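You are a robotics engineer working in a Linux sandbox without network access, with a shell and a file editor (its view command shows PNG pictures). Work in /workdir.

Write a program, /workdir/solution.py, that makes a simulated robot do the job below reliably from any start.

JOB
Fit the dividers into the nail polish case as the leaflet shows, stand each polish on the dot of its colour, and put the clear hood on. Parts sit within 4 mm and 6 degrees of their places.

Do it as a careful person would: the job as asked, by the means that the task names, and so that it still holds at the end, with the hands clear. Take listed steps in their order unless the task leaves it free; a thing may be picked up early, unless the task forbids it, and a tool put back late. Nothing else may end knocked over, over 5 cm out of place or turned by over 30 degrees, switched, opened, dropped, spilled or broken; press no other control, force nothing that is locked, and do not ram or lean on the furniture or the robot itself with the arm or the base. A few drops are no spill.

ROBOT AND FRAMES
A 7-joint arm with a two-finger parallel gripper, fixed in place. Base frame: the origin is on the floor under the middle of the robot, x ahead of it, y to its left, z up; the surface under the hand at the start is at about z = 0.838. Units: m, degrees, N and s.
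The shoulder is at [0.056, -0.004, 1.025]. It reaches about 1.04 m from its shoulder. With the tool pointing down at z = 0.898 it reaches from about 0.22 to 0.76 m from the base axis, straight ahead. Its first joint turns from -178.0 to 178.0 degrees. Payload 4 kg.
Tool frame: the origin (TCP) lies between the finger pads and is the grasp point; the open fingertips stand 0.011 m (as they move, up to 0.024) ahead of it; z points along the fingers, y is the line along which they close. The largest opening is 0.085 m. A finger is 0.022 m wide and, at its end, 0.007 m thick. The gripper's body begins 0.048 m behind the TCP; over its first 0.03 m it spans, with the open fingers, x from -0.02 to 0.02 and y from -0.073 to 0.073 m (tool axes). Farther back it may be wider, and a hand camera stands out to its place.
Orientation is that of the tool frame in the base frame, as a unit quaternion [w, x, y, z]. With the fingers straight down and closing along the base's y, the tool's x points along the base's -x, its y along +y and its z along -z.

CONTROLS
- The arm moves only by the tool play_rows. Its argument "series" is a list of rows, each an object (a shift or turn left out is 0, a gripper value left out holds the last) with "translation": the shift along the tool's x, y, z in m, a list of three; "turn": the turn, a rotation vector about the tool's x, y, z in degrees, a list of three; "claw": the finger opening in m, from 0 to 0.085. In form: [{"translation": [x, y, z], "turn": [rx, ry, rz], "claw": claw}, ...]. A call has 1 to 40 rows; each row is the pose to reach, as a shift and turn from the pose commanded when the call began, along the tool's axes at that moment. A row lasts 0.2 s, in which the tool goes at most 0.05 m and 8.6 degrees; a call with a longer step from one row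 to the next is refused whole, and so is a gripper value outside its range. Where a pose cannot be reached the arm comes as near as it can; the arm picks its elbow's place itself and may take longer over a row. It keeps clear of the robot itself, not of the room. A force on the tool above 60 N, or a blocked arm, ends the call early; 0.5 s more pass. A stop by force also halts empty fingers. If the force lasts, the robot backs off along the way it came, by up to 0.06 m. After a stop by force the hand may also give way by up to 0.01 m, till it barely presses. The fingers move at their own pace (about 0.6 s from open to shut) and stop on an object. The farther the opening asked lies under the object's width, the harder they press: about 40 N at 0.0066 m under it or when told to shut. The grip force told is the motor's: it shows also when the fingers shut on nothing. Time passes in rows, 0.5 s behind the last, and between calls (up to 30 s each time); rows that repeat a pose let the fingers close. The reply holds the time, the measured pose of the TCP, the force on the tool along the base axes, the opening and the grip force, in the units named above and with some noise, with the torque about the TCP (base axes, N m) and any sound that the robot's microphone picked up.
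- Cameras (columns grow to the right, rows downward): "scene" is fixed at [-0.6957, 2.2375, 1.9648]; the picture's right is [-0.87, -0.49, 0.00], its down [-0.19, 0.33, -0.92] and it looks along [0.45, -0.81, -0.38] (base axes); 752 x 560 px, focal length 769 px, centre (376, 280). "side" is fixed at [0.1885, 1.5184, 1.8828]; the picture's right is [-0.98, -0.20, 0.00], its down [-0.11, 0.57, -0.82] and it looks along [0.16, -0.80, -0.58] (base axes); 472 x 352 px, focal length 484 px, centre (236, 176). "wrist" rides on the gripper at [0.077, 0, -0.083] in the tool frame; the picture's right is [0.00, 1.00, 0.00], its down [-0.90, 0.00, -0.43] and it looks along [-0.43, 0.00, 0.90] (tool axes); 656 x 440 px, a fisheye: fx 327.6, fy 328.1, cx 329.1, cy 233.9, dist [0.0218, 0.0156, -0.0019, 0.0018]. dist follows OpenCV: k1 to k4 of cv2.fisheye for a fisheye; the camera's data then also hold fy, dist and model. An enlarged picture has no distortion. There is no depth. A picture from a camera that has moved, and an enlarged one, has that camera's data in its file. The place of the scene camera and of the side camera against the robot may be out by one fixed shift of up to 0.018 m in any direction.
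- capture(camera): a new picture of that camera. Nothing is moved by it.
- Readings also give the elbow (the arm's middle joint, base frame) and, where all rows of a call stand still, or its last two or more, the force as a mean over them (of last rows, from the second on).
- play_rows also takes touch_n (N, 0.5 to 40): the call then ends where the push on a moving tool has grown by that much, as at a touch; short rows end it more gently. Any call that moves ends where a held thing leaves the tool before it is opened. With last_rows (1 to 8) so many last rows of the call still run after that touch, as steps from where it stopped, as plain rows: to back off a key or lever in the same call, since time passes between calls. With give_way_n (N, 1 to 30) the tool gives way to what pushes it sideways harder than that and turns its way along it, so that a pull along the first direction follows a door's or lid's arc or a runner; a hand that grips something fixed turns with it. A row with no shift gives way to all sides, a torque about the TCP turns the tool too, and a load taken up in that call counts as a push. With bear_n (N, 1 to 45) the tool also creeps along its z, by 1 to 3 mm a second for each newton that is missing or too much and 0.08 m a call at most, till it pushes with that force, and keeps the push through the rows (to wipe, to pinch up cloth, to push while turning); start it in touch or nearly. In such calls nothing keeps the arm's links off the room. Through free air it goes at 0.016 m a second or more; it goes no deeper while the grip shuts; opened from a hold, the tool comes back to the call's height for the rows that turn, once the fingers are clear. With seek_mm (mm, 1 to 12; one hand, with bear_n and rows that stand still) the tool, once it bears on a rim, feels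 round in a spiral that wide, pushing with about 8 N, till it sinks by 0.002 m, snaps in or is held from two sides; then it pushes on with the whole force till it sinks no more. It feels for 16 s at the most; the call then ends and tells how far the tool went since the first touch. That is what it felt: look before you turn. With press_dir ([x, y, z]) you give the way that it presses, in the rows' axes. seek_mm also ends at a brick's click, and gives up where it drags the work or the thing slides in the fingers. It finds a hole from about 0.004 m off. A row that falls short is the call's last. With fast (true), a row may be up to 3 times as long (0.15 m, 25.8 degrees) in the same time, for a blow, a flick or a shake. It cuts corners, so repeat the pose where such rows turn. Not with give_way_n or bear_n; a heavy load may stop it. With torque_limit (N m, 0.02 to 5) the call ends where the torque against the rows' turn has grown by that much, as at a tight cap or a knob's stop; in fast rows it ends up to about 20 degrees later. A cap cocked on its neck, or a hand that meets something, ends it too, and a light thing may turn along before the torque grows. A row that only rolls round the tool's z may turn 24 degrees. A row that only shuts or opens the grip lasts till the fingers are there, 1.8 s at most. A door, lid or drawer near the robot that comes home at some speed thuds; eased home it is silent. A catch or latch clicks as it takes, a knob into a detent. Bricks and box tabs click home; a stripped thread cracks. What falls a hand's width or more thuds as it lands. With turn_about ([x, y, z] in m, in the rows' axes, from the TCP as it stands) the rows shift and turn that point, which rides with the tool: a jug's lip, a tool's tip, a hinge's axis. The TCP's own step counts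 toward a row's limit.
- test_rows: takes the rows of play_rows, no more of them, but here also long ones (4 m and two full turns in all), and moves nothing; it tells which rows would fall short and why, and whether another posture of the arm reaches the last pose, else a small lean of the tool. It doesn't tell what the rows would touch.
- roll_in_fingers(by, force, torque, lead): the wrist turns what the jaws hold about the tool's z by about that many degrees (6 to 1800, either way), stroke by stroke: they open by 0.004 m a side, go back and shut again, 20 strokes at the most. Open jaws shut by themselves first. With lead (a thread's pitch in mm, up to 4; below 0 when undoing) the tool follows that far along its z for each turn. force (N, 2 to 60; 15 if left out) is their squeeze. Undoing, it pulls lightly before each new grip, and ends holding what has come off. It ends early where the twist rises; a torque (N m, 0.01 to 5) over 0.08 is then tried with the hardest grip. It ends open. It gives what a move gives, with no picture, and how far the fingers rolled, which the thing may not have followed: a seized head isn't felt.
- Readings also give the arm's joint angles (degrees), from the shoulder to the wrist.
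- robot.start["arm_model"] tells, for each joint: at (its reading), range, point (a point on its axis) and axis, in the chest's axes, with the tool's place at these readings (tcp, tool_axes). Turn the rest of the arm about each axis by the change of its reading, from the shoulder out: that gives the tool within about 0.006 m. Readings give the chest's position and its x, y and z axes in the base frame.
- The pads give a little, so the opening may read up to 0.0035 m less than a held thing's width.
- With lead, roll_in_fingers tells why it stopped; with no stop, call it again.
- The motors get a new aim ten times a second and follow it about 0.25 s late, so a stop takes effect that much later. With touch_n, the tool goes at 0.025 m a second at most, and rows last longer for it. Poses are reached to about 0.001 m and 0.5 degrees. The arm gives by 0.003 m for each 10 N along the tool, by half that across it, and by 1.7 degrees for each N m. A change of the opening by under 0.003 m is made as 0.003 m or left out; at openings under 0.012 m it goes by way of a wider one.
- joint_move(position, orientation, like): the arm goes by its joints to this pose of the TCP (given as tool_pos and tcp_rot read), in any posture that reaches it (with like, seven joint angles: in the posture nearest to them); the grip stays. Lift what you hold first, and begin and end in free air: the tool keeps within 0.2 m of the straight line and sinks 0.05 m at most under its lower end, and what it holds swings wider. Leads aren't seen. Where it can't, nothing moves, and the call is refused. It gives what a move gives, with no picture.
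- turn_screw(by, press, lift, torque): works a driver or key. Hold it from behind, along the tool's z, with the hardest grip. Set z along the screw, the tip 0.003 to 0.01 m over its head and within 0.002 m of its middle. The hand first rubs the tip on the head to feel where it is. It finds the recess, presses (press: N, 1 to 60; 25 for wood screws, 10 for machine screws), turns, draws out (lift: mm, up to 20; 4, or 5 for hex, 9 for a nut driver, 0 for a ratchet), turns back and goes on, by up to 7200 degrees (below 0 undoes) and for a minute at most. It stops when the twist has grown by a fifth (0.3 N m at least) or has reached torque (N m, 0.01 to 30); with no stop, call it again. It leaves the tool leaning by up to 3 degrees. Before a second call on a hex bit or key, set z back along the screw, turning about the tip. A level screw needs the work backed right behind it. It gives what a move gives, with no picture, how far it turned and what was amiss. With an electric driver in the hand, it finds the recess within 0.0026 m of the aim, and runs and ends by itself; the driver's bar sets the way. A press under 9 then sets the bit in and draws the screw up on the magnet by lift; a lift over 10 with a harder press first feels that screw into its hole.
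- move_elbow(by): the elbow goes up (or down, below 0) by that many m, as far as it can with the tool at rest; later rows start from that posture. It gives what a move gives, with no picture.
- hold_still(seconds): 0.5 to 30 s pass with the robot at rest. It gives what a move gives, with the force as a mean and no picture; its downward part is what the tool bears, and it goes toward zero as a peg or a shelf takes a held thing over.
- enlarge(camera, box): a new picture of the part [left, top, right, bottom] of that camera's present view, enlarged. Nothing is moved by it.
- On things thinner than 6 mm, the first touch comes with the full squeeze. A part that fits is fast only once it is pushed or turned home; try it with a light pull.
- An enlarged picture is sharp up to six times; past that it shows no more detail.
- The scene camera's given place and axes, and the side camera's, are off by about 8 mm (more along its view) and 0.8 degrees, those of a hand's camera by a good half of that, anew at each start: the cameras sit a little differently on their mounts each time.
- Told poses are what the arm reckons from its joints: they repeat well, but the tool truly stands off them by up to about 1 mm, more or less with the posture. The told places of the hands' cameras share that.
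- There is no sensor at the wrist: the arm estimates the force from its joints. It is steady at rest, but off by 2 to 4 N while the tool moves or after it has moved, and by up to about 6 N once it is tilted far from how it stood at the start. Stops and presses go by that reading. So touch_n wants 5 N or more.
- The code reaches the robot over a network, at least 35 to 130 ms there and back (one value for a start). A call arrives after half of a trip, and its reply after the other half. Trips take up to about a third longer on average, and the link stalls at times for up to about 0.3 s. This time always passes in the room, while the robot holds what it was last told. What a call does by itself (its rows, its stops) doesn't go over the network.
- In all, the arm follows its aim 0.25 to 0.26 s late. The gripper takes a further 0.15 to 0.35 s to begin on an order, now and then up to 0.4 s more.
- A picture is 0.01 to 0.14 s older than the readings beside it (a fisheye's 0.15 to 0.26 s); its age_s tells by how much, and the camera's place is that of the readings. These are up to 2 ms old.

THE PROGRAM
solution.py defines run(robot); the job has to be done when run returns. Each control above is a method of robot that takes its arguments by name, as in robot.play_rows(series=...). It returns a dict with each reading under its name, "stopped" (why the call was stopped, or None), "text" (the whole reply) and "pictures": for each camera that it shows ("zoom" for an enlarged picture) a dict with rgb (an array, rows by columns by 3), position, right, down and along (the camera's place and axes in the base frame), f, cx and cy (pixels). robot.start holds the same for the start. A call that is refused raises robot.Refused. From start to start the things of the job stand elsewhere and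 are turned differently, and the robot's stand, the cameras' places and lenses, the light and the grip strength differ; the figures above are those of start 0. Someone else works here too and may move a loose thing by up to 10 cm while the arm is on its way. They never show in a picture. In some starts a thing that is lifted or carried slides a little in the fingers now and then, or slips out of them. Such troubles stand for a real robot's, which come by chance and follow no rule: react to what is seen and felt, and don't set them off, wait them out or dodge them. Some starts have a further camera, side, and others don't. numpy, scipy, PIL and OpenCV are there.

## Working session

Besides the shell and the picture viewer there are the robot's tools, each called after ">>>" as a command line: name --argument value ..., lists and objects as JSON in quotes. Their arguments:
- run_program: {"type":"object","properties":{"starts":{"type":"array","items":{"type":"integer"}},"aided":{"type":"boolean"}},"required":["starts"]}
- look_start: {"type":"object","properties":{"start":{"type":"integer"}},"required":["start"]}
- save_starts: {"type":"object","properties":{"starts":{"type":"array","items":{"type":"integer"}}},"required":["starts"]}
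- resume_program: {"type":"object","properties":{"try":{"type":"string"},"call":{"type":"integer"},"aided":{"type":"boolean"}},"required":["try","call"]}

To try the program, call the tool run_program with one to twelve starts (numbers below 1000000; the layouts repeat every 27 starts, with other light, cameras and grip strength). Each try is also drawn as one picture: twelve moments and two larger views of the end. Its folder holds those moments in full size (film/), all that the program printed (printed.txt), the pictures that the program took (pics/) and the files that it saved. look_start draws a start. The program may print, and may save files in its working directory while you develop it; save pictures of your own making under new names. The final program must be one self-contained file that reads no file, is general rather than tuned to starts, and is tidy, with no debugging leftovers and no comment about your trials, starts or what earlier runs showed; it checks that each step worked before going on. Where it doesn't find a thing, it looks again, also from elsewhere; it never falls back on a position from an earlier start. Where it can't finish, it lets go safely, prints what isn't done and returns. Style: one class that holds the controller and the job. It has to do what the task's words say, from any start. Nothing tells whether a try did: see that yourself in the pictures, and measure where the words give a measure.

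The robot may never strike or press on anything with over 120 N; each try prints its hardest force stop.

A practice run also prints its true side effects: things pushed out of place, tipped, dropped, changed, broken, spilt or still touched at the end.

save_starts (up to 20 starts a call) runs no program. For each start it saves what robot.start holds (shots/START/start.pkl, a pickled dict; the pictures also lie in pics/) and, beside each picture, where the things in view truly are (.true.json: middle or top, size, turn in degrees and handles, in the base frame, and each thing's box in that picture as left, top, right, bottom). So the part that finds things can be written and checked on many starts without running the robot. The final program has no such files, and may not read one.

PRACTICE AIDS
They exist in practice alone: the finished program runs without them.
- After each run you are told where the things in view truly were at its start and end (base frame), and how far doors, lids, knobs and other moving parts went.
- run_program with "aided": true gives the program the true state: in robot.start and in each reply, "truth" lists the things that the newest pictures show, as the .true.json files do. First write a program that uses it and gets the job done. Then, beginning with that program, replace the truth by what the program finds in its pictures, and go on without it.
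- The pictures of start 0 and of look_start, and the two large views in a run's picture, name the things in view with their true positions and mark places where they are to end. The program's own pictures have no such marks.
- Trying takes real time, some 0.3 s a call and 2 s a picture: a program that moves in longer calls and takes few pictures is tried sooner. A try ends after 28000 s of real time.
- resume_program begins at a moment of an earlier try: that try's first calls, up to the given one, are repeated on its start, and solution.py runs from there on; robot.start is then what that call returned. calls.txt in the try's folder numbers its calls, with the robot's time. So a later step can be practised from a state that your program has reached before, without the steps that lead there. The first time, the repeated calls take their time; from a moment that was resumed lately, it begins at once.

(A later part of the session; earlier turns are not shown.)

```bash
cd /workdir && cat src/d_room.py src/e_arm.py src/e_plan.py
```

```text
# ------------------------------------------------------------------ free space

def foot_points(view, z):
    """Where each pixel's ray meets the plane at z."""
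    rows, columns = view.clear.shape
    x, y = np.meshgrid((np.arange(columns) - view.cx) / view.fx, (np.arange(rows) - view.cy) / view.fy)
    depth = np.ones_like(x)
    if view.dist is not None:
        angle = radius = np.maximum(np.hypot(x, y), 1e-9)
        for _ in range(4):
            angle = radius / np.polyval([*view.dist[::-1], 1.0], angle ** 2)
        depth = radius / np.tan(angle)
    rays = np.stack([x, y, depth], -1) @ view.axes.T
    return view.place[:2] + rays[..., :2] * (z - view.place[2]) / np.minimum(rays[..., 2:], -1e-3)


def counter_grid(row, step):
    return carry(row, plan_grid((-0.66, -0.36), (0.66, 0.3), step)).astype(np.float32) * np.float32([1, 1, 0])


def grid_index(grid, points):
    steps = (np.array([grid[0, -1], grid[-1, 0]]) - grid[0, 0]) / (np.array(grid.shape[1::-1])[:, None] - 1)
    return (points[..., :2] - grid[0, 0, :2]) @ np.linalg.inv(steps[:, :2])


def grid_lookup(image, grid, points):
    return sample(image, grid_index(grid, points))


def tidied(mask, operation, size):
    return cv2.morphologyEx(mask.astype(np.uint8), operation, np.ones((size, size), np.uint8)) > 0


def mark_ground(views, row):
    """Mark where each view shows the bare counter: there its grain agrees with that in another view."""
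    grid = counter_grid(row, 0.0015)
    grains = []
    for view in views:
        pixels = project(view, grid + COUNTER * UP)
        flat = sample(blur(layer(view, 'edges')[..., 0], view.fx / 700), pixels)
        grain = blur(flat, 0.7) - blur(flat, 2.5)
        grain /= np.sqrt(blur(grain * grain, 2.0)) + 0.004
        dx, dy = cv2.Sobel(grain, -1, 1, 0), cv2.Sobel(grain, -1, 0, 1)
        xx, xy, yy = blur(dx * dx, 3.0), blur(dx * dy, 3.0), blur(dy * dy, 3.0)
        grains.append(grain * (np.hypot(xx - yy, 2 * xy) < 0.85 * (xx + yy)) * (sample(view.clear, pixels) > 0.99))
    for view, grain in zip(views, grains):
        match = np.zeros_like(grain)
        for other, other_grain in zip(views, grains):
            if np.linalg.norm(view.place - other.place) > 0.03:
                match = np.maximum(match, blur(grain * other_grain, 3.0))
        bare = tidied(tidied(match > 0.4, cv2.MORPH_OPEN, 7), cv2.MORPH_CLOSE, 7)
        plain = ramp(hsv_of(view)[1], 0.35, 0.25)
        view.ground, view.token = grid_lookup(bare, grid, foot_points(view, COUNTER)) * plain > 0.5, object()


def kind_of(name):
    return name.split()[0]


def solids(name):
    """A thing as boxes (low, high, 0) and rounded rods (end, end, radius) in its own axes."""
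    kind = kind_of(name)
    if kind in DOTS:
        return [(0.011 * UP, 0.021 * UP, 0.0155), (0.035 * UP, 0.066 * UP, 0.0085)]
    if kind in LENGTH:
        half = np.array([LENGTH[kind], PLATE]) / 2
        return [(level(-half, 0.0), level(half, WALL), 0)]
    if kind == 'hood':
        return [(level(-HOOD, 0.0), HOOD, 0), (HOOD[2] * UP, (KNOB_TOP - 0.008) * UP, KNOB + 0.001)]
    inner = RIM - PLATE
    walls = [(-RIM, [-inner[0], RIM[1]]), ([inner[0], -RIM[1]], RIM), (-RIM, [RIM[0], -inner[1]]), ([-RIM[0], inner[1]], RIM)]
    return [(level(-BASE, -0.012), level(BASE, 0.0), 0)] + [(level(a, 0.0), level(b, WALL), 0) for a, b in walls]


def distance_to(name, frame, points):
    local, gaps = carry(np.linalg.inv(frame), points), []
    for low, high, radius in solids(name):
        beyond = np.maximum(low - local, local - high)
        gaps.append(np.linalg.norm(np.maximum(beyond, 0), axis=-1) + np.minimum(beyond.max(-1), 0) - radius)
    return np.min(gaps, 0)


def bounds(name, margin=0.0):
    parts = solids(name)
    low, high = np.min([a - r for a, _, r in parts], 0), np.max([b + r for _, b, r in parts], 0)
    return corners(*zip(low - margin, high + margin))


def hidden(view, things):
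    """The view without the parts of it that these things cover."""
    clear = view.clear.copy()
    for name, frame in things.items():
        for low, high, radius in solids(name):
            pixels = project(view, carry(frame, corners(*zip(low - radius - 0.001, high + radius + 0.001))))
            cv2.fillConvexPoly(clear, cv2.convexHull(np.clip(pixels, -2e4, 2e4).astype(np.int32)), 0)
    return Record(**{**vars(view), 'clear': clear})


def thing_balls(name):
    """A thing as balls (x, y, z, radius) in its own axes."""
    balls = []
    for low, high, radius in solids(name):
        spans = [np.linspace(a, b, 1 + int((b - a) / 0.03) + (b - a > 0.005)) if radius else
                 np.linspace(a + 0.002, b - 0.002, 1 + int((b - a) / 0.025)) for a, b in zip(low, high)]
        balls += [[*point, radius or 0.002] for point in corners(*spans)]
    return np.array(balls)


def hand_balls(opening):
    """The gripper, its camera and the wrist as balls (x, y, z, radius) in the tool's axes."""
    y, tip = opening / 2, reach_of_tips(opening)
    pivot = np.array([0.007, y + 0.0255, tip - 0.051, 0.008])
    knee = np.array([0.008, 0.0555 + 0.08 * opening, -0.064 - 0.28 * opening, 0.009])
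    quarter = [[0.0095, y + 0.0015, tip - 0.0015, 0.0015], [0.0095, y + 0.006, tip - 0.0015, 0.0015],
               *([0.006, y + 0.003 + back / 7, tip - back, 0.005] for back in np.arange(0.006, 0.04, 0.008)),
               [0.005, y + 0.013, tip - 0.043, 0.008], [0.012, y + 0.007, tip - 0.046, 0.008],
               pivot, (pivot + knee) / 2, knee, [0.012, 0.02, -0.072, 0.014]]
    middle = [[0, 0.014, -0.098, 0.03], [0.082, 0.008, -0.094, 0.024], [0.062, 0.024, -0.165, 0.027]]
    single = [[0.05, 0, -0.112, 0.02], [-0.043, 0, -0.107, 0.023],
              *([0, 0, -back, 0.045] for back in (0.135, 0.17, 0.21, 0.26, 0.31))]
    return np.vstack([np.array(quarter) * [i, j, 1, 1] for i in (-1, 1) for j in (-1, 1)]
                     + [np.array(middle) * [1, j, 1, 1] for j in (-1, 1)] + [single])


def new_room(row):
    """An unexplored map of the space over the counter. Its near side and its top count as free."""
    step = 0.006
    grid = counter_grid(row, step)
    heights = COUNTER + step * np.arange(2, 54)
    back = (grid - row[:3, 3]) @ row[:3, 1]
    near = (back < -0.19) | (np.linalg.norm(grid[..., :2] - SHOULDER[:2], axis=-1) < 0.36)
    return Record(step=step, grid=grid, heights=heights, free=near | (back < 0.17) & (heights[:, None, None] > 1.125),
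                  wall=back > 0.17, counter=np.zeros(near.shape, bool), board=np.zeros(near.shape, bool), gaps=None)


def carve(room, views, things):
    """Free the space through which the views see the counter, a board or a thing of the job."""
    grid = room.grid
    boards = tidied(plan_map(views, 'wood', grid, BOARD) > 0.45, cv2.MORPH_OPEN, 3)
    room.board |= tidied(tidied(boards, cv2.MORPH_CLOSE, 9), cv2.MORPH_OPEN, 9)
    for view in views:
        room.counter |= sample(layer(view, 'ground'), project(view, grid + COUNTER * UP)) > 0.5
        lowest = np.where(layer(view, 'ground') > 0.5, COUNTER, 9).astype(np.float32)
        lowest[(layer(view, 'wood') > 0.5) & (grid_lookup(room.board, grid, foot_points(view, BOARD)) > 0.5)] = COUNTER
        for name, frame in things.items():
            box = carry(frame, bounds(name))
            inside = np.zeros(lowest.shape, np.uint8)
            cv2.fillConvexPoly(inside, cv2.convexHull(np.clip(project(view, box), -2e4, 2e4).astype(np.int32)), 1)
            inside = (inside > 0) & (layer(view, name) > 0.5 if name in DOTS else True)
            lowest[inside] = np.minimum(lowest[inside], box[:, 2].max())
        lowest[view.clear < 0.5] = 9
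        lowest = cv2.morphologyEx(lowest, cv2.MORPH_OPEN, np.ones((5, 5), np.uint8))
        for k, z in enumerate(room.heights):
            room.free[k] |= sample(9 - lowest, project(view, grid + z * UP)) > 9 - z
    room.free[room.heights < 0.96] |= room.board
    for name, frame in things.items():
        spot = np.linalg.norm(grid[..., :2] - frame[:2, 3], axis=-1) < 0.14
        points = grid[spot] + room.heights[:, None, None] * UP
        local, box = carry(np.linalg.inv(frame), points), bounds(name, 0.02)
        room.free[:, spot] |= (distance_to(name, frame, points) < 0.014 if name in DOTS
                               else np.all((local > box[0]) & (local < box[-1] + UP), -1))
    solid = ~room.free
    for k in np.nonzero(room.heights > 1.03)[0]:
        solid[k] &= tidied(solid[k - 1], cv2.MORPH_DILATE, 1 + 2 * (k % 2)) | room.wall
    labels, _ = ndimage.label(solid)
    solid &= (np.bincount(labels.ravel()) > 60)[labels]
    room.gaps = room.step * (ndimage.distance_transform_edt(~solid) - ndimage.distance_transform_edt(solid)).astype(np.float32)


def room_at(room, things, tools, balls):
    """For each pose, the room that its balls have. Surfaces that are known well count as farther off than they are."""
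    points = np.swapaxes(tools[:, :3, :3] @ balls[:, :3].T + tools[:, :3, 3:], 1, 2)
    radii = np.broadcast_to(balls[:, 3], points.shape[:2])
    gap = 5 * (points[..., 2] - radii - COUNTER)
    if room is not None:
        index = [(points[..., 2] - room.heights[0]) / room.step, *np.moveaxis(grid_index(room.grid, points), -1, 0)[::-1]]
        gap = np.minimum(gap - 5 * (BOARD - COUNTER) * (grid_lookup(room.board, room.grid, points) > 0.3),
                         ndimage.map_coordinates(room.gaps, index, order=1, mode='nearest') - radii)
    for name, frame in things.items():
        close = np.linalg.norm(points - frame[:3, 3], axis=-1) < (0.14 if name in DOTS else 0.2)
        gap[close] = np.minimum(gap[close], 1.7 * (distance_to(name, frame, points[close]) - radii[close]))
    return gap.min(1)


def free_spots(room, things, frame, name, count):
    """Shifts that bring a thing to the barest stretches of the counter within easy reach, the nearer the better."""
    bare = tidied(room.counter, cv2.MORPH_CLOSE, 7) & ~room.board & np.all(room.gaps[:12] > 0, 0)
    for other, place in things.items():
        hull = grid_index(room.grid, carry(place, bounds(other)))
        bare = cv2.fillConvexPoly(bare.astype(np.uint8), cv2.convexHull(hull.round().astype(np.int32)), 0) > 0
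    margins = ndimage.distance_transform_edt(np.pad(bare, 1))[1:-1, 1:-1] * room.step
    spots = room.grid[::2, ::2]
    foot = carry(frame, corners(*np.linspace(bounds(name)[0], bounds(name)[-1], 4).T)) - frame[:3, 3]
    margin = grid_lookup(margins, room.grid, spots[:, :, None] + foot).min(-1)
    merit = (np.minimum(margin, 0.07) - 0.3 * np.maximum(abs(np.linalg.norm((spots - SHOULDER)[..., :2], axis=-1) - 0.47) - 0.08, 0)
             - 0.05 * np.linalg.norm((spots - frame[:3, 3])[..., :2], axis=-1))
    merit[margin < 0.015] = -1
    return [level(spots[j, i] - frame[:3, 3], 0.0) for j, i in peaks(merit, count, 7) if merit[j, i] > -1]


# ------------------------------------------------------------------ the arm

SHOULDER = np.array([0.06, 0.0, 1.025])
UPPER_ARM, FOREARM, HAND = 0.421, 0.3145, 0.3095


def joints_for(tools):
    """The joint angles, in degrees, that reach a pose, or each of several, with the elbow up."""
    x, y, z = (tools[..., :3, 3] - HAND * tools[..., :3, 2] - SHOULDER).T
    bend = np.arccos(np.clip((x * x + y * y + z * z - UPPER_ARM ** 2 - FOREARM ** 2) / (2 * UPPER_ARM * FOREARM), -1, 1))
    lift = np.arctan2(np.hypot(x, y), z) - np.arctan2(FOREARM * np.sin(bend), UPPER_ARM + FOREARM * np.cos(bend))
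    forearm = Rotation.from_euler('ZY', np.stack([np.arctan2(y, x), lift + bend], -1))
    rest = forearm.inv().as_matrix() @ tools[..., :3, :3]
    return np.degrees([np.arctan2(y, x), lift, 0 * x, bend, -np.arctan2(rest[..., 1, 2], rest[..., 0, 2]),
                       np.arccos(np.clip(rest[..., 2, 2], -1, 1)), -np.arctan2(-rest[..., 2, 1], rest[..., 2, 0])])


def slack(tools):
    """How many degrees the nearest joint keeps from an awkward angle; below 0 the pose is out of reach."""
    first, _, _, elbow, roll, wrist, twist = joints_for(tools)
    return np.min([150 - abs(first), elbow - 16, 140 - elbow, 120 - abs(roll), wrist - 14, 113 - wrist, 160 - abs(twist)], 0)


def straight(start, end, step=0.04, turn=7.0):
    change = turn_of(start[:3, :3].T @ end[:3, :3])
    shift = end[:3, 3] - start[:3, 3]
    count = int(max(np.linalg.norm(shift) / step, np.degrees(np.linalg.norm(change)) / turn)) + 1
    return [pose(start[:3, 3] + part * shift, start[:3, :3] @ spin(part * change))
            for part in np.arange(1, count + 1) / count]


def swung(start, end, step=0.04):
    """Poses round the arm's base from start to end, on which the last joint never has to wrap."""
    def terms(tool):
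        offset = tool[:3, 3] - SHOULDER
        return np.array([azimuth(offset), np.hypot(*offset[:2]), offset[2], joints_for(tool)[6],
                         *(tool[:3, 2] @ spin(azimuth(offset) * UP))])

    first, last = terms(start), terms(end)
    marks = [start]
    for part in np.arange(1, 60) / 60:
        angle, radius, height, twist, *way = first + part * (last - first)
        tool = pose(SHOULDER + radius * heading(angle) + height * UP, spin(angle * UP) @ along(unit(np.array(way))))
        marks.append(nudged(tool, [0, 0, 0, 0, 0, np.radians(joints_for(tool)[6] - twist)]))
    marks.append(end)
    effort = np.cumsum([max(np.linalg.norm(b[:3, 3] - a[:3, 3]) / step,
                            np.degrees(np.linalg.norm(turn_of(a[:3, :3].T @ b[:3, :3]))) / 7.0)
                        for a, b in zip(marks, marks[1:])])
    count = int(effort[-1]) + 1
    poses = []
    for at in np.interp(np.arange(1, count + 1) / count * effort[-1], [0, *effort], np.arange(61))[:-1]:
        a, b = marks[int(at)], marks[int(at) + 1]
        poses.append(pose(a[:3, 3] + at % 1 * (b[:3, 3] - a[:3, 3]),
                          a[:3, :3] @ spin(at % 1 * turn_of(a[:3, :3].T @ b[:3, :3]))))
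    return poses + [end]


def eye_pose(place, yaw, lean):
    """The tool's pose that puts the camera at a place; yaw counts from the arm's own direction."""
    axes = hand_axes(azimuth(place - SHOULDER) + np.radians(yaw), np.radians(lean))
    return pose(place - axes @ CAMERA, axes)


# ------------------------------------------------------------------ planning

SPARE = 0.014


def seat_of(name):
    """Where a part belongs, in the case's axes."""
    kind, side = kind_of(name), 1 if name.endswith('1') else -1
    if kind in DOTS:
        return flat_pose(*PITCH * DOTS[kind], 0.0, 0.0)
    if kind == 'grey':
        return flat_pose(0.0, side * SLOT['brown'], 0.0, 0.0)
    return flat_pose(side * SLOT['grey'], 0.0, 0.0, np.pi / 2) if kind == 'brown' else np.eye(4)


def rise_of(name):
    """How high over a place a part is brought before it is lowered."""
    return 0.075 if kind_of(name) in LENGTH else 0.09


def turns_of(name):
    """The turns about its own z that leave a part the same."""
    count = 24 if name in DOTS else 2
    return np.array([flat_pose(0, 0, 0, 2 * np.pi * k / count) for k in range(count)])


def grasps_of(name, frame):
    """Ways to hold a part: the tool's pose in the part's axes, the width there, and a cost."""
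    if name == 'hood':
        holds = [(KNOB_TOP - 0.009, 2 * KNOB, 0.008, yaw, lean, 0.0) for yaw in range(0, 180, 15) for lean in range(-40, 41, 10)]
    elif name not in DOTS:
        holds = [(WALL - 0.008, PLATE, 0.009, 0, lean, 0.0) for lean in range(-30, 31, 5)]
    else:
        widest = 45 if tilt_of(frame) < 10 else 90
        holds = [(height, width, inset, 0, lean, cost - 60 * inset) for lean in range(-widest, widest + 1, 5)
                 for height, width, cost in ((0.058, 0.016, 0.0), (0.016, 0.0296, 0.3)) for inset in (0.010, 0.007, 0.004)]
    grasps = []
    for height, width, inset, yaw, lean, cost in holds:
        axes = hand_axes(np.radians(yaw), np.radians(lean))
        grasps.append(Record(tool=pose(height * UP - (reach_of_tips(width) - inset) * axes[:, 2], axes), width=width, cost=cost))
    return grasps


def ease_of(room, things, name, frame, tools, width):
    """How easily the open hand comes straight down to each pose on a part: 1 is with comfort, under 0.5 not at all."""
    balls = hand_balls(width + SPARE) + [0, 0, reach_of_tips(width) - reach_of_tips(width + SPARE), 0]
    others = {other: place for other, place in things.items() if other != name}
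    ease = np.full(len(tools), 3.0)
    for part in (0.0, 1.0, 0.5, 0.25, 0.75, 0.12):
        alive = ease > 0.3
        if alive.any():
            raised = flat_pose(0, 0, part * rise_of(name), 0) @ tools[alive]
            ease[alive] = np.min([ease[alive], slack(raised) / 6, room_at(room, others, raised, balls) / 0.01,
                                  3.0 * (room_at(None, {name: frame}, raised, balls) > 0.007)], 0)
    return ease


def best_turns(room, things, name, frame, grasps):
    """For each grasp of a part at this pose: the best merit, its ease, and the turn of the part that gives it."""
    turns, found = turns_of(name), []
    for grasp in grasps:
        tools = frame @ turns @ grasp.tool
        ease = ease_of(room, things, name, frame, tools, grasp.width)
        awkward = (np.degrees(np.arccos(np.clip(-tools[:, 2, 2], -1, 1))) / 35) ** 1.5 + (joints_for(tools)[6] / 130) ** 2
        merit = 10 * np.minimum(ease, 1) + np.minimum(ease, 2) - awkward
        k = np.argmax(merit)
        found.append(Record(grasp=grasp, merit=merit[k], ease=ease[k], turn=turns[k]))
    return [option for option in found if option.ease > 0.5]


def plan_move(room, things, name, goals):
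    """The best way to take a part to one of the goals, given as (pose, cost), or None."""
    picks = {id(pick.grasp): pick for pick in best_turns(room, things, name, things[name], grasps_of(name, things[name]))}
    plans = []
    for goal, cost in goals:
        for put in best_turns(room, things, name, goal, [pick.grasp for pick in picks.values()]):
            pick = picks[id(put.grasp)]
            plans.append(Record(name=name, grasp=put.grasp, pick=pick.turn, put=put.turn, goal=goal, ease=min(pick.ease, put.ease),
                                merit=pick.merit + put.merit - cost - put.grasp.cost))
    return max(plans, key=lambda plan: plan.merit, default=None)


def resting_places(room, things, name):
    """Goals on the bare counter: upright, or for a lying bottle also lying another way."""
    frame, others = things[name], {other: place for other, place in things.items() if other != name}
    upright = flat_pose(*frame[:2, 3], COUNTER, azimuth(frame[:3, 0]))
    goals = [(shifted(upright, shift), 1.5 + 3 * np.linalg.norm(shift)) for shift in free_spots(room, others, upright, name, 4)]
    if tilt_of(frame) > 45:
        for turn in (-np.pi / 2, np.pi / 2):
            lying = lying_polish(frame[:3, 3], azimuth(frame[:3, 3] - SHOULDER) + turn)
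            goals += [(shifted(lying, shift), 8.0) for shift in free_spots(room, others, lying, name, 1)]
    return goals


def plan_route(room, things, start, end, balls):
    """The lowest way from start to end on which the balls keep clear of everything, and its ease."""
    def drawn_in(tool, z, radius):
        offset = level(tool[:3, 3] - SHOULDER, 0.0)
        return pose(level(SHOULDER + unit(offset) * min(np.linalg.norm(offset), radius), z), tool[:3, :3])

    def upright(tool):
        turn = np.arccos(np.clip(-tool[2, 2], -1, 1)) * unit(np.cross(tool[:3, 2], -UP))
        return pose(tool[:3, 3], spin(turn) @ tool[:3, :3])

    ends = np.array([start, end])
    room_at_ends, leeway = room_at(room, things, ends, balls) - 0.002, min(slack(ends).min() - 3, 3)
    routes = []
    for lift, radius, levelled in product((0.0, 0.03, 0.06, 0.11, 0.18), (1.0, 0.58, 0.48), (False, True)):
        heights = np.maximum(ends[:, 2, 3], min(ends[:, 2, 3].min() + lift, 1.18))
        first, last = (drawn_in(tool, z, radius) for tool, z in zip(ends, heights))
        stops = [first, upright(first), upright(last), last] if levelled else [first, last]
        path = straight(start, first) + [tool for a, b in zip(stops, stops[1:]) for tool in [a] + swung(a, b)]
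        path += [last] + straight(last, end)
        dense = np.array([tool for a, b in zip([start] + path, path) for tool in straight(a, b, 0.012, 3.0)])
        wanted = np.minimum(0.035, np.min(room_at_ends + 0.25 * np.linalg.norm(dense[:, None, :3, 3] - ends[:, :3, 3], axis=-1), 1))
        ease = 1 + min(np.min((room_at(room, things, dense, balls) - wanted) / np.maximum(wanted, 0.01)),
                       (slack(dense).min() - leeway) / 8)
        routes.append((min(ease, 1) - 0.01 * len(routes), path))
        if ease >= 0.95:
            break
    return max(routes, key=lambda route: route[0])
```

```bash
cd /workdir && cat src/f_robot.py rec.py dev.py mk.py
```

```text
# ------------------------------------------------------------------ the controller and the job

STEPS = ['grey 1', 'grey 2', 'brown 1', 'brown 2', *DOTS, 'hood']
EYE_HEIGHT = 1.27
# Where the camera goes for a survey: along the row, and away from the robot.
SURVEY = [[(x, -0.13) for x in np.linspace(-0.42, 0.42, 7)], [(x, 0.07) for x in np.linspace(0.42, -0.42, 7)]]
# Views of the case that tell the camera's error: the hand's yaw and lean, the distance, the place in the picture.
CHECKS = [(0, 20, 0.44, 15, -28), (0, 20, 0.44, 15, 28), (-90, 0, 0.25, 12, 18), (-90, 10, 0.28, 18, -8),
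          (0, 15, 0.28, 18, -22), (0, 15, 0.26, 14, 22), (90, 10, 0.28, 18, 8), (90, 0, 0.25, 12, -18)]
# Shifts in mm along the case's axes, and turns in degrees, that are tried when a part doesn't go in.
FEELERS = [(0, 0, 0), (0, 0, 0), (1.5, 0, 0), (-1.5, 0, 0), (0, 1.5, 0), (0, -1.5, 0), (0, 0, 1.3), (0, 0, -1.3)]


class Fitter:
    """Drives the robot through the job. A step that fails raises RuntimeError."""

    def __init__(self, robot):
        self.robot = robot
        self.lens = robot.start['pictures']['wrist']
        self.mount, self.balance = np.zeros(6), np.full(3, 1 / 170)
        self.things, self.seated, self.held = {}, {}, None
        self.row = self.room = None
        self.take(robot.start)
        self.aimed = self.tool

    # -------------------------------------------------------------- moving

    def take(self, reply):
        w, x, y, z = reply['tcp_rot']
        self.tool = pose(reply['tool_pos'], Rotation.from_quat([x, y, z, w]).as_matrix())
        self.opening, self.joints = reply['grip_width'], np.array(reply['joint angles'])
        self.last = reply  #D
        return reply.get('stopped')

    def play(self, poses, claw=None, **options):
        """Go through the poses; gives why the arm stopped early, if it did."""
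        while poses:
            rows = []
            for target in poses[:40]:
                change = np.linalg.inv(self.aimed) @ target
                turn = np.degrees(turn_of(change[:3, :3]))
                rows.append({'translation': change[:3, 3].tolist(), 'turn': turn.tolist()})
                if claw is not None:
                    rows[-1]['claw'] = float(claw)
                if np.linalg.norm(turn) > 150:
                    break
            stop = self.take(self.robot.play_rows(series=rows, **options))
            miss = change_between(target, self.tool)
            near = np.linalg.norm(miss[:3]) < 0.006 and np.linalg.norm(miss[3:]) < np.radians(3)
            self.aimed = nudged(target, 0.25 * miss) if near and not stop else self.tool
            note('   play', len(rows), (target[:3, 3] * 1e3).round(1), 'err', ((self.tool[:3, 3] - target[:3, 3]) * 1e3).round(1), np.degrees(np.linalg.norm(miss[3:])).round(1), 'F', self.last['contact_force'], 'w', self.opening, self.last['grip_force'], 'q', self.joints.round().astype(int), stop or '', self.last.get('sound', ''))  #D
            if stop or not near:
                return stop or 'the arm fell short'
            poses = poses[len(rows):]
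        return None

    def move(self, poses, claw=None, **options):
        stop = self.play(poses + poses[-1:], claw, **options)
        if stop:
            raise RuntimeError(stop)

    def glide(self, target, step=0.02, claw=None, **options):
        self.move(straight(self.aimed, target, step), claw, **options)

    def set_fingers(self, opening):
        self.play([self.aimed] * 3, max(opening, 0.0))

    def travel(self, target, claw=None):
        balls = hand_balls(max(self.opening, claw or 0.0))
        if self.held:
            carried = thing_balls(self.held.name)
            balls = np.vstack([balls, np.column_stack([carry(self.held.frame, carried[:, :3]), carried[:, 3]])])
        ease, path = plan_route(self.room, self.things, self.aimed, target, balls)
        note('  route', ease, len(path))  #D
        if ease < 0.1:
            raise RuntimeError('there is no clear way')
        self.move(path, claw)

    def straighten(self):
        """In free air, bring the elbow back over the wrist, where the plans expect it."""
        if abs(self.joints[2]) > 35:
            x, y, z, w = Rotation.from_matrix(self.tool[:3, :3]).as_quat()
            try:
                self.take(self.robot.joint_move(position=self.tool[:3, 3].tolist(), orientation=[w, x, y, z],
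                                                like=joints_for(self.tool).tolist()))
            except self.robot.Refused:
                self.take(self.robot.move_elbow(by=0.3))
                note('   refused')  #D
            note('   straighten', self.joints.round())  #D
            self.aimed = self.tool

    def rise_over(self, place):
        """Bring the camera to a place high over the counter, if the arm reaches it."""
        tools = [tool for tool in (eye_pose(level(place, EYE_HEIGHT), 0, lean) for lean in range(20, 55, 5)) if slack(tool) > 8]
        if tools:
            self.travel(tools[0], OPEN)
            self.straighten()
        return bool(tools)

    # -------------------------------------------------------------- seeing

    def look(self):
        return read_view(self.robot.capture(camera='wrist')['pictures']['wrist'], self.mount, self.balance, self.opening)

    def zoom(self, points):
        eye, lens = nudged(self.tool @ pose(CAMERA, CAMERA_AXES), self.mount), self.lens
        pixels = project(Record(place=eye[:3, 3], axes=eye[:3, :3], fx=lens['f'], fy=lens['fy'], cx=lens['cx'],
                                cy=lens['cy'], dist=np.array(lens['dist'])), points)
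        size = np.array(lens['rgb'].shape[1::-1])
        low = np.clip(pixels.min(0) - 6, 0, size - 60)
        high = np.clip(pixels.max(0) + 6, low + 60, size)
        reply = self.robot.enlarge(camera='wrist', box=[int(v) for v in (*low, *high)])
        return read_view(reply['pictures']['zoom'], self.mount, self.balance, self.opening)

    def look_for_case(self, place, reach):
        """Look down from a place, set the colours by the pale counter, and give the best (score, pose) of the case."""
        if not self.rise_over(place):
            return 0.0, None, None
        view = self.look()
        colours = view.rgb.reshape(-1, 3)
        view.balance = self.balance = np.float32(1 / np.median(colours[colours.min(1) > 90], 0))
        return *find_case([view], place + 0.1 * unit(place - SHOULDER), reach)[0], view

    def find_work(self):
        """Find the case, and learn from it how the camera sits on the hand."""
        self.glide(pose(level(self.tool[:3, 3], EYE_HEIGHT - 0.09), self.tool[:3, :3]), 0.04, OPEN)
        self.glide(nudged(self.aimed, [0, 0, 0, 0, 0, np.radians(self.joints[6])]))
        for angle in np.radians([0, 45, -45, 90, -90]):
            score, case, _ = self.look_for_case(SHOULDER + 0.42 * heading(angle), 0.35)
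            note('case', np.degrees(angle), score, case)  #D
            if score > 0.5:
                break
        else:
            raise RuntimeError('the case is not in sight')
        score, case, overview = self.look_for_case(case[:3, 3] - 0.1 * unit(level(case[:3, 3] - SHOULDER, 0)), 0.15)
        if score < 0.5:
            raise RuntimeError('the case is not where it was seen')
        views = []
        for yaw, lean, distance, up, side in CHECKS:
            axes = hand_axes(azimuth(case[:3, 3] - SHOULDER) + np.radians(yaw), np.radians(lean))
            ray = axes @ Rotation.from_euler('yx', [up, side], degrees=True).apply(CAMERA_AXES[:, 2])
            tool = pose(case[:3, 3] - distance * ray - axes @ CAMERA, axes)
            if slack(tool) > 3:
                self.move(swung(self.aimed, tool))
                views.append(self.zoom(carry(case, bounds('case'))))
        self.glide(shifted(self.aimed, 0.14 * UP), 0.04)
        found = calibrate(views, case, self.mount)
        if found is None:
            raise RuntimeError('the views of the case disagree')
        self.mount, self.things['case'] = found
        aim(overview, self.mount)
        self.row = find_row([overview], found[1])
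        note('mount', (self.mount[:3] * 1e3).round(2), np.degrees(self.mount[3:]).round(2), found[1], 'row', self.row)  #D

    def inspect(self, spot):
        """Enlarged views of a spot from several sides."""
        x, y, _ = carry(np.linalg.inv(self.row), spot)
        eyes = np.clip([[x - 0.09, y - 0.1, 0], [x + 0.09, y - 0.1, 0], [x, y + 0.03, 0]], [-0.5, -0.22, 0], [0.5, 0.07, 0])
        return [self.zoom(spot + corners((-0.06, 0.06), (-0.06, 0.06), (0, 0.04))) for eye in carry(self.row, eyes) if self.rise_over(eye)]

    def find_bottle(self, views, colour):
        for score, frame in find_polish(views, colour, self.row[:3, 3], 0.6, self.things)[:8]:
            note('candidate', colour, score, frame)  #D
            if score < 0.3 or colour == 'white':
                spot = frame[:3, 3] + 0.02 * frame[:3, 2]
                close = self.inspect(spot)
                score, frame = polish_at(close, colour, spot, COUNTER + 0.004) if close else (0.0, None)
                note('  inspected', score, frame)  #D
            if score > 0.2:
                self.things[colour] = settled(frame)
                return

    def survey(self):
        """Look over the counter: where each part is, and which space is free."""
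        views = []
        for eyes in SURVEY:
            views += [self.look() for x, y in eyes if self.rise_over(carry(self.row, np.array([x, y, 0.0])))]
            self.row = find_row(views, self.things['case'])
        mark_ground(views, self.row)
        case = self.things['case']
        score, hood = find_hood(views, case[:3, 3], 0.5)[0]
        note('hood', score, hood)  #D
        self.things['hood'] = hood
        for kind in LENGTH:
            found = find_dividers(views, kind, (hood[:3, 3] + case[:3, 3]) / 2, 0.15, 4)
            note(kind, [round(score, 2) for score, _ in found])  #D
            for number, frame in enumerate(sorted((frame for _, frame in found[:2]), key=lambda frame: np.linalg.norm(frame[:3, 3] - case[:3, 3]))):
                self.things[f'{kind} {number + 1}'] = frame
        for colour in DOTS:
            self.find_bottle(views, colour)
        self.room = new_room(self.row)
        carve(self.room, views, self.things)
        dump('room.pk', (self.room, self.things, self.row, self.mount, self.balance, Rec.n))  #D

    def find_again(self, name):
        """Measure a resting part from where the hand is now."""
        kind, frame = kind_of(name), self.things[name]
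        view = self.zoom(carry(frame, bounds(name, 0.012)))
        fitted, support = fit([view], frame, cues_of(kind), doubt_about(name, frame))
        note('again', name, support, contrast([view], fitted, outline_of(kind), 'tint' if kind == 'hood' else kind), change_text(frame, fitted), fitted)  #D
        if support < 0.3:
            raise RuntimeError(f'the {name} part is not where it was seen')
        return fitted

    def find_case_again(self):
        frame = self.things['case']
        covers = {name: self.things[name] for name in self.seated}
        if self.held and self.held.name != 'hood':
            covers[self.held.name] = self.tool @ self.held.frame
        view = hidden(self.zoom(carry(frame, bounds('case'))), covers)
        fitted, support = fit([view], frame, cues_of('case'), [1.5, 1.5, 0.01, 0.01, 0.01, 1])
        note('case again', support, change_text(frame, fitted))  #D
        if support < 0.3:
            raise RuntimeError('the case is not where it was seen')
        self.things['case'] = fitted
        self.things.update({name: fitted @ seat for name, seat in self.seated.items()})

    def find_in_hand(self):
        held = self.held
        frame = self.tool @ held.frame
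        view = self.zoom(carry(frame, bounds(held.name, 0.008)))
        pivot = nudged(self.tool, [0, 0, reach_of_tips(held.width) - 0.012, 0, 0, 0])
        fitted, support = fit([view], frame, cues_of(kind_of(held.name)), [1.5, 0.3, 2, 0.2, 2.5, 0.3], pivot)
        note('in hand', held.name, support, change_text(pivot, fitted @ np.linalg.inv(frame) @ pivot))  #D

    # -------------------------------------------------------------- handling

    def pick(self, plan):
        name, width, hold = plan.name, plan.grasp.width, plan.pick @ plan.grasp.tool
        rise = rise_of(name) * UP
        self.travel(shifted(self.things[name] @ hold, rise), width + 0.04)
        frame = self.things[name] = self.find_again(name)
        target = frame @ hold
        if ease_of(self.room, self.things, name, frame, target[None], width)[0] < 0.45:
            return False
        self.glide(shifted(target, 0.8 * rise), 0.01, width + SPARE)
        self.glide(target, 0.005, touch_n=8)
        self.set_fingers(width - 0.008)
        if not max(width - 0.005, 0.002) < self.opening < width + 0.003:
            self.set_fingers(width + SPARE)
            self.glide(shifted(target, rise))
            raise RuntimeError(f'the fingers missed the {name} part')
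        slip = change_between(self.tool, target) * [1, 0, 1, 0, 1, 0]
        self.held = Record(name=name, width=width, frame=nudged(np.eye(4), slip) @ np.linalg.inv(plan.grasp.tool))
        del self.things[name]
        self.seated.pop(name, None)
        self.find_in_hand()  #D
        self.glide(shifted(self.aimed, 0.02 * UP), 0.005)
        self.glide(shifted(target, rise), 0.015)
        self.find_in_hand()
        return True

    def holding_over(self, goal, height):
        return shifted(goal, height * UP) @ np.linalg.inv(self.held.frame)

    def lower(self, goal):
        """Lower the held part toward the goal till it touches; gives how high over it it stopped."""
        stop = self.play(straight(self.aimed, self.holding_over(goal, -0.005), 0.002), touch_n=7)
        height = (self.tool @ self.held.frame)[2, 3] - goal[2, 3]
        note('lowered', height, stop)  #D
        return height

    def let_go(self, frame):
        name, width = self.held.name, self.held.width
        self.set_fingers(width + SPARE)
        self.things[name], self.held = frame, None
        self.glide(shifted(self.aimed, 0.03 * UP), 0.01)
        self.glide(shifted(self.aimed, (rise_of(name) - 0.03) * UP), 0.02, width + 0.04 * (name not in DOTS) + SPARE * (name in DOTS))

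    def put_aside(self, plan):
        name, goal = plan.name, plan.goal @ plan.put
        self.travel(self.holding_over(goal, rise_of(name)))
        self.find_in_hand()
        self.glide(self.holding_over(goal, 0.015), 0.005, touch_n=8)
        if self.lower(goal) > 0.008:
            raise RuntimeError(f'the {name} part does not reach the counter')
        self.let_go(plan.goal)
        self.things[name] = self.find_again(name)

    def put_in(self, plan):
        name, seat = plan.name, seat_of(plan.name)
        self.travel(self.holding_over(self.things['case'] @ seat @ plan.put, rise_of(name)))
        for x, y, turn in FEELERS:
            self.find_case_again()
            self.find_in_hand()
            goal = nudged(self.things['case'] @ seat, [x / 1000, y / 1000, 0, 0, 0, np.radians(turn)]) @ plan.put
            self.glide(self.holding_over(goal, 0.95 * rise_of(name)), 0.01)
            self.glide(self.holding_over(goal, WALL + 0.006), 0.005, touch_n=8)
            if self.lower(goal) < (0.008 if name in DOTS else 0.003):
                break
            self.glide(self.holding_over(goal, rise_of(name)), 0.01)
        else:
            raise RuntimeError(f'the {name} part does not go in')
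        self.let_go(self.things['case'] @ seat)
        self.seated[name] = seat
        self.find_case_again()
        self.find_again(name)

    def do_step(self, name):
        for _ in range(5):
            seat = self.things['case'] @ seat_of(name)
            plan = plan_move(self.room, self.things, name, [(seat, 0.0)])
            if name in DOTS and (plan is None or plan.ease < 1):
                plan = plan_move(self.room, self.things, name, [(seat, 0.0)] + resting_places(self.room, self.things, name))
            if plan is None and kind_of(name) in LENGTH:
                plan = plan_move(self.room, self.things, 'hood', resting_places(self.room, self.things, 'hood'))
            if plan is None:
                raise RuntimeError(f'the hand has no room to take the {name} part')
            note('PLAN', plan.name, 'seat' if plan.goal is seat else plan.goal, plan_text(plan, self.things))  #D
            if self.pick(plan):
                if plan.goal is not seat:
                    self.put_aside(plan)
                else:
                    return self.put_in(plan)
        raise RuntimeError(f'the {name} part could not be fitted')

    def work(self):
        try:
            self.find_work()
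            self.survey()
            for name in STEPS:
                self.do_step(name)
        except RuntimeError as trouble:
            print(trouble)
            note('TROUBLE', trouble)  #D
            self.look()


# ---- development only
import pickle, time
_log = None
def fmt(f): return '%s yaw %.1f tilt %s'%((f[:3,3]*1e3).round(1),np.degrees(azimuth(f[:3,0])),np.degrees(np.cross(UP,f[:3,2])[:2]).round(1))
def note(*a):
    global _log
    if _log is None: _log=open('log.txt','w')
    print('[%d]'%Rec.n,*[fmt(x) if isinstance(x,np.ndarray) and x.shape==(4,4) else round(float(x),4) if isinstance(x,(float,np.floating)) else x for x in a],file=_log,flush=True)
def change_text(a,b):
    c=change_between(a,b); return 'd%s r%s'%((c[:3]*1e3).round(1),np.degrees(c[3:]).round(1))
def plan_text(p,th):
    t=th[p.name]@p.pick@p.grasp.tool; g=p.goal@p.put@p.grasp.tool
    ti=lambda t:np.degrees(np.arccos(min(1,-t[2,2])))
    return 'm%.1f e%.2f w%d lean %d>%d q7 %d>%d'%(p.merit,p.ease,p.grasp.width*1e3,round(ti(t)),round(ti(g)),joints_for(t)[6],joints_for(g)[6])
def dump(name,x): pickle.dump(x,open(name,'wb'))
class Rec:
    n=0
    def __init__(s,robot):
        s.r=robot; s.start=robot.start; s.Refused=robot.Refused; s.f=open('rec.pk','wb'); s.save('start',{},robot.start)
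    def save(s,name,kw,rep):
        rep=dict(rep)
        if rep.get('pictures'):
            rep['pictures']={k:{**p,'rgb':cv2.imencode('.png',p['rgb'])[1]} for k,p in rep['pictures'].items() if k in('wrist','zoom')}
        pickle.dump((name,kw,rep),s.f); s.f.flush()
    def __getattr__(s,name):
        def call(**kw):
            rep=getattr(s.r,name)(**kw); Rec.n+=1; s.save(name,kw,rep); return rep
        return call
def run(robot):
    np.set_printoptions(suppress=True,linewidth=200)
    Fitter(Rec(robot)).work()
import pickle,glob,os,sys,time
import numpy as np, cv2
src=''.join(open(f).read() for f in sorted(glob.glob('/workdir/src/*.py')))
open('/workdir/sol.py','w').write(src)
sys.path.insert(0,'/workdir')
from sol import *
import sol
def oldview(f,mount=np.zeros(6),bal=np.ones(3)/170):
    d=pickle.load(open(f,'rb')); v=read_view(d['pic'],mount,bal,d['w']); v.truth=d['truth']; return v
def bgr(v): return np.clip((v.rgb*v.balance)[:,:,::-1]*170,0,255).astype(np.uint8).copy()
def draw(im,v,frame,outline,col=(0,255,255),k=1):
    _,px,t,n=edge_probe(v,frame,outline)
    for p,tt in zip(px,t): cv2.line(im,tuple((((p-tt*.7+.5)*k-.5)*16).astype(int)),tuple((((p+tt*.7+.5)*k-.5)*16).astype(int)),col,1,cv2.LINE_AA,4)
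    return im
from mos import mosaic
def show(ims,cols=3,w=656): mosaic(ims,'/workdir/v/m.png',cols,w)
def g8(a,lo=0,hi=1): return cv2.cvtColor((np.clip((a-lo)/(hi-lo),0,1)*255).astype(np.uint8),cv2.COLOR_GRAY2BGR)
def lv(f,mount=None):
    d=pickle.load(open(f,'rb')); v=read_view(d['pic'],d['mount'] if mount is None else mount,d['bal'],d['w']); v.truth=d['truth']; v.d=d; return v
def fmt(f): return '%s yaw %.2f tilt %s'%((f[:3,3]*1e3).round(2),np.degrees(azimuth(f[:3,0])),np.degrees(np.cross(UP,f[:3,2])[:2]).round(2))
def big(v,k=1.5): return cv2.resize(bgr(v),None,fx=k,fy=k,interpolation=cv2.INTER_CUBIC)
def tframe(t,z=None): return flat_pose(*t['centre'][:2],t['foot_top_z'][0] if z is None else z,np.radians(t['yaw']))
def tget(v,name): return [t for t in v.truth if t['name']==name]
def records(run):
    out=[]
    with open(f'/workdir/runs/{run}/rec.pk','rb') as f:
        while True:
            try: out.append(pickle.load(f))
            except EOFError: return out
def pic_of(rep):
    p=dict(list(rep['pictures'].values())[0]); p['rgb']=cv2.imdecode(p['rgb'],1); return p
def views_of(run,mount=np.zeros(6),bal=np.ones(3)/170,lo=1,hi=9999):
    V={}; w=.085
    for n,(name,kw,rep) in enumerate(records(run)):
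        w=rep.get('grip_width',w)
        if name in('capture','enlarge') and lo<=n<=hi: V[n]=read_view(pic_of(rep),mount,bal,w)
    return V
from tr import truth
LAY=list(range(27))
def data(i):
    run=[r for r in ('013','012','011','010') if os.path.exists(f'/workdir/runs/{r}_start{i}/cal.pk') and (r,i)!=('013',6)][0]+f'_start{i}'
    m,bal,case,row,n=pickle.load(open(f'/workdir/runs/{run}/cal.pk','rb'))
    V=list(views_of(run,m,bal,lo=n).values())
    T={}
    for t in truth(i): T.setdefault(t['name'],[]).append(t)
    return Record(case=case,row=row,S=[v for v in V if v.dist is not None],Z=[v for v in V if v.dist is None],T=T,run=run,m=m,bal=bal)
def axis_err(f,t):
    c=f[:3,3]+.036*f[:3,2]; return '%s tilt %.0f/%d'%(((c-t['centre'])*1e3).round(1),tilt_of(f),t['tilt'])
def roomim(room,things,k=3):
    solid=room.gaps<0; h=np.where(solid.any(0),room.heights[len(room.heights)-1-np.argmax(solid[::-1],0)],COUNTER)
    im=cv2.applyColorMap((ramp(h,COUNTER,1.16)*255).astype(np.uint8),cv2.COLORMAP_TURBO)
    im[room.board&~solid.any(0)]=(80,140,180); im[room.counter&~room.board&~solid.any(0)]=(90,90,90)
    im=cv2.resize(im,None,fx=k,fy=k,interpolation=cv2.INTER_NEAREST)
    for n,f in things.items():
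        p=grid_index(room.grid,carry(f,bounds(n)))*k+k/2
        cv2.polylines(im,[cv2.convexHull(p.astype(np.int32))],True,(255,255,255),1)
    return im[::-1]
np.set_printoptions(suppress=True,linewidth=200)
def job(run):
    room,th,row,m,bal,n=pickle.load(open(f'/workdir/runs/{run}/room.pk','rb'))
    R=records(run); W=[]; w=.085
    for _,_,rep in R: w=rep.get('grip_width',w); W.append(w)
    return Record(room=room,th=th,row=row,m=m,bal=bal,n=n,R=R,view=lambda k:read_view(pic_of(R[k][2]),m,bal,W[k]))
"""python3 mk.py [--final] [extra files]: build solution.py. Lines ending in #D are for development only."""
import glob,sys,re
final='--final' in sys.argv
src=''.join(open(f).read() for f in sorted(glob.glob('/workdir/src/*.py')))
if final:
    src=''.join(l for l in src.splitlines(True) if not l.rstrip().endswith('#D'))
else:
    src+=open('/workdir/rec.py').read()+''.join(open(f).read() for f in sys.argv[1:])
open('/workdir/solution.py','w').write(src)
```

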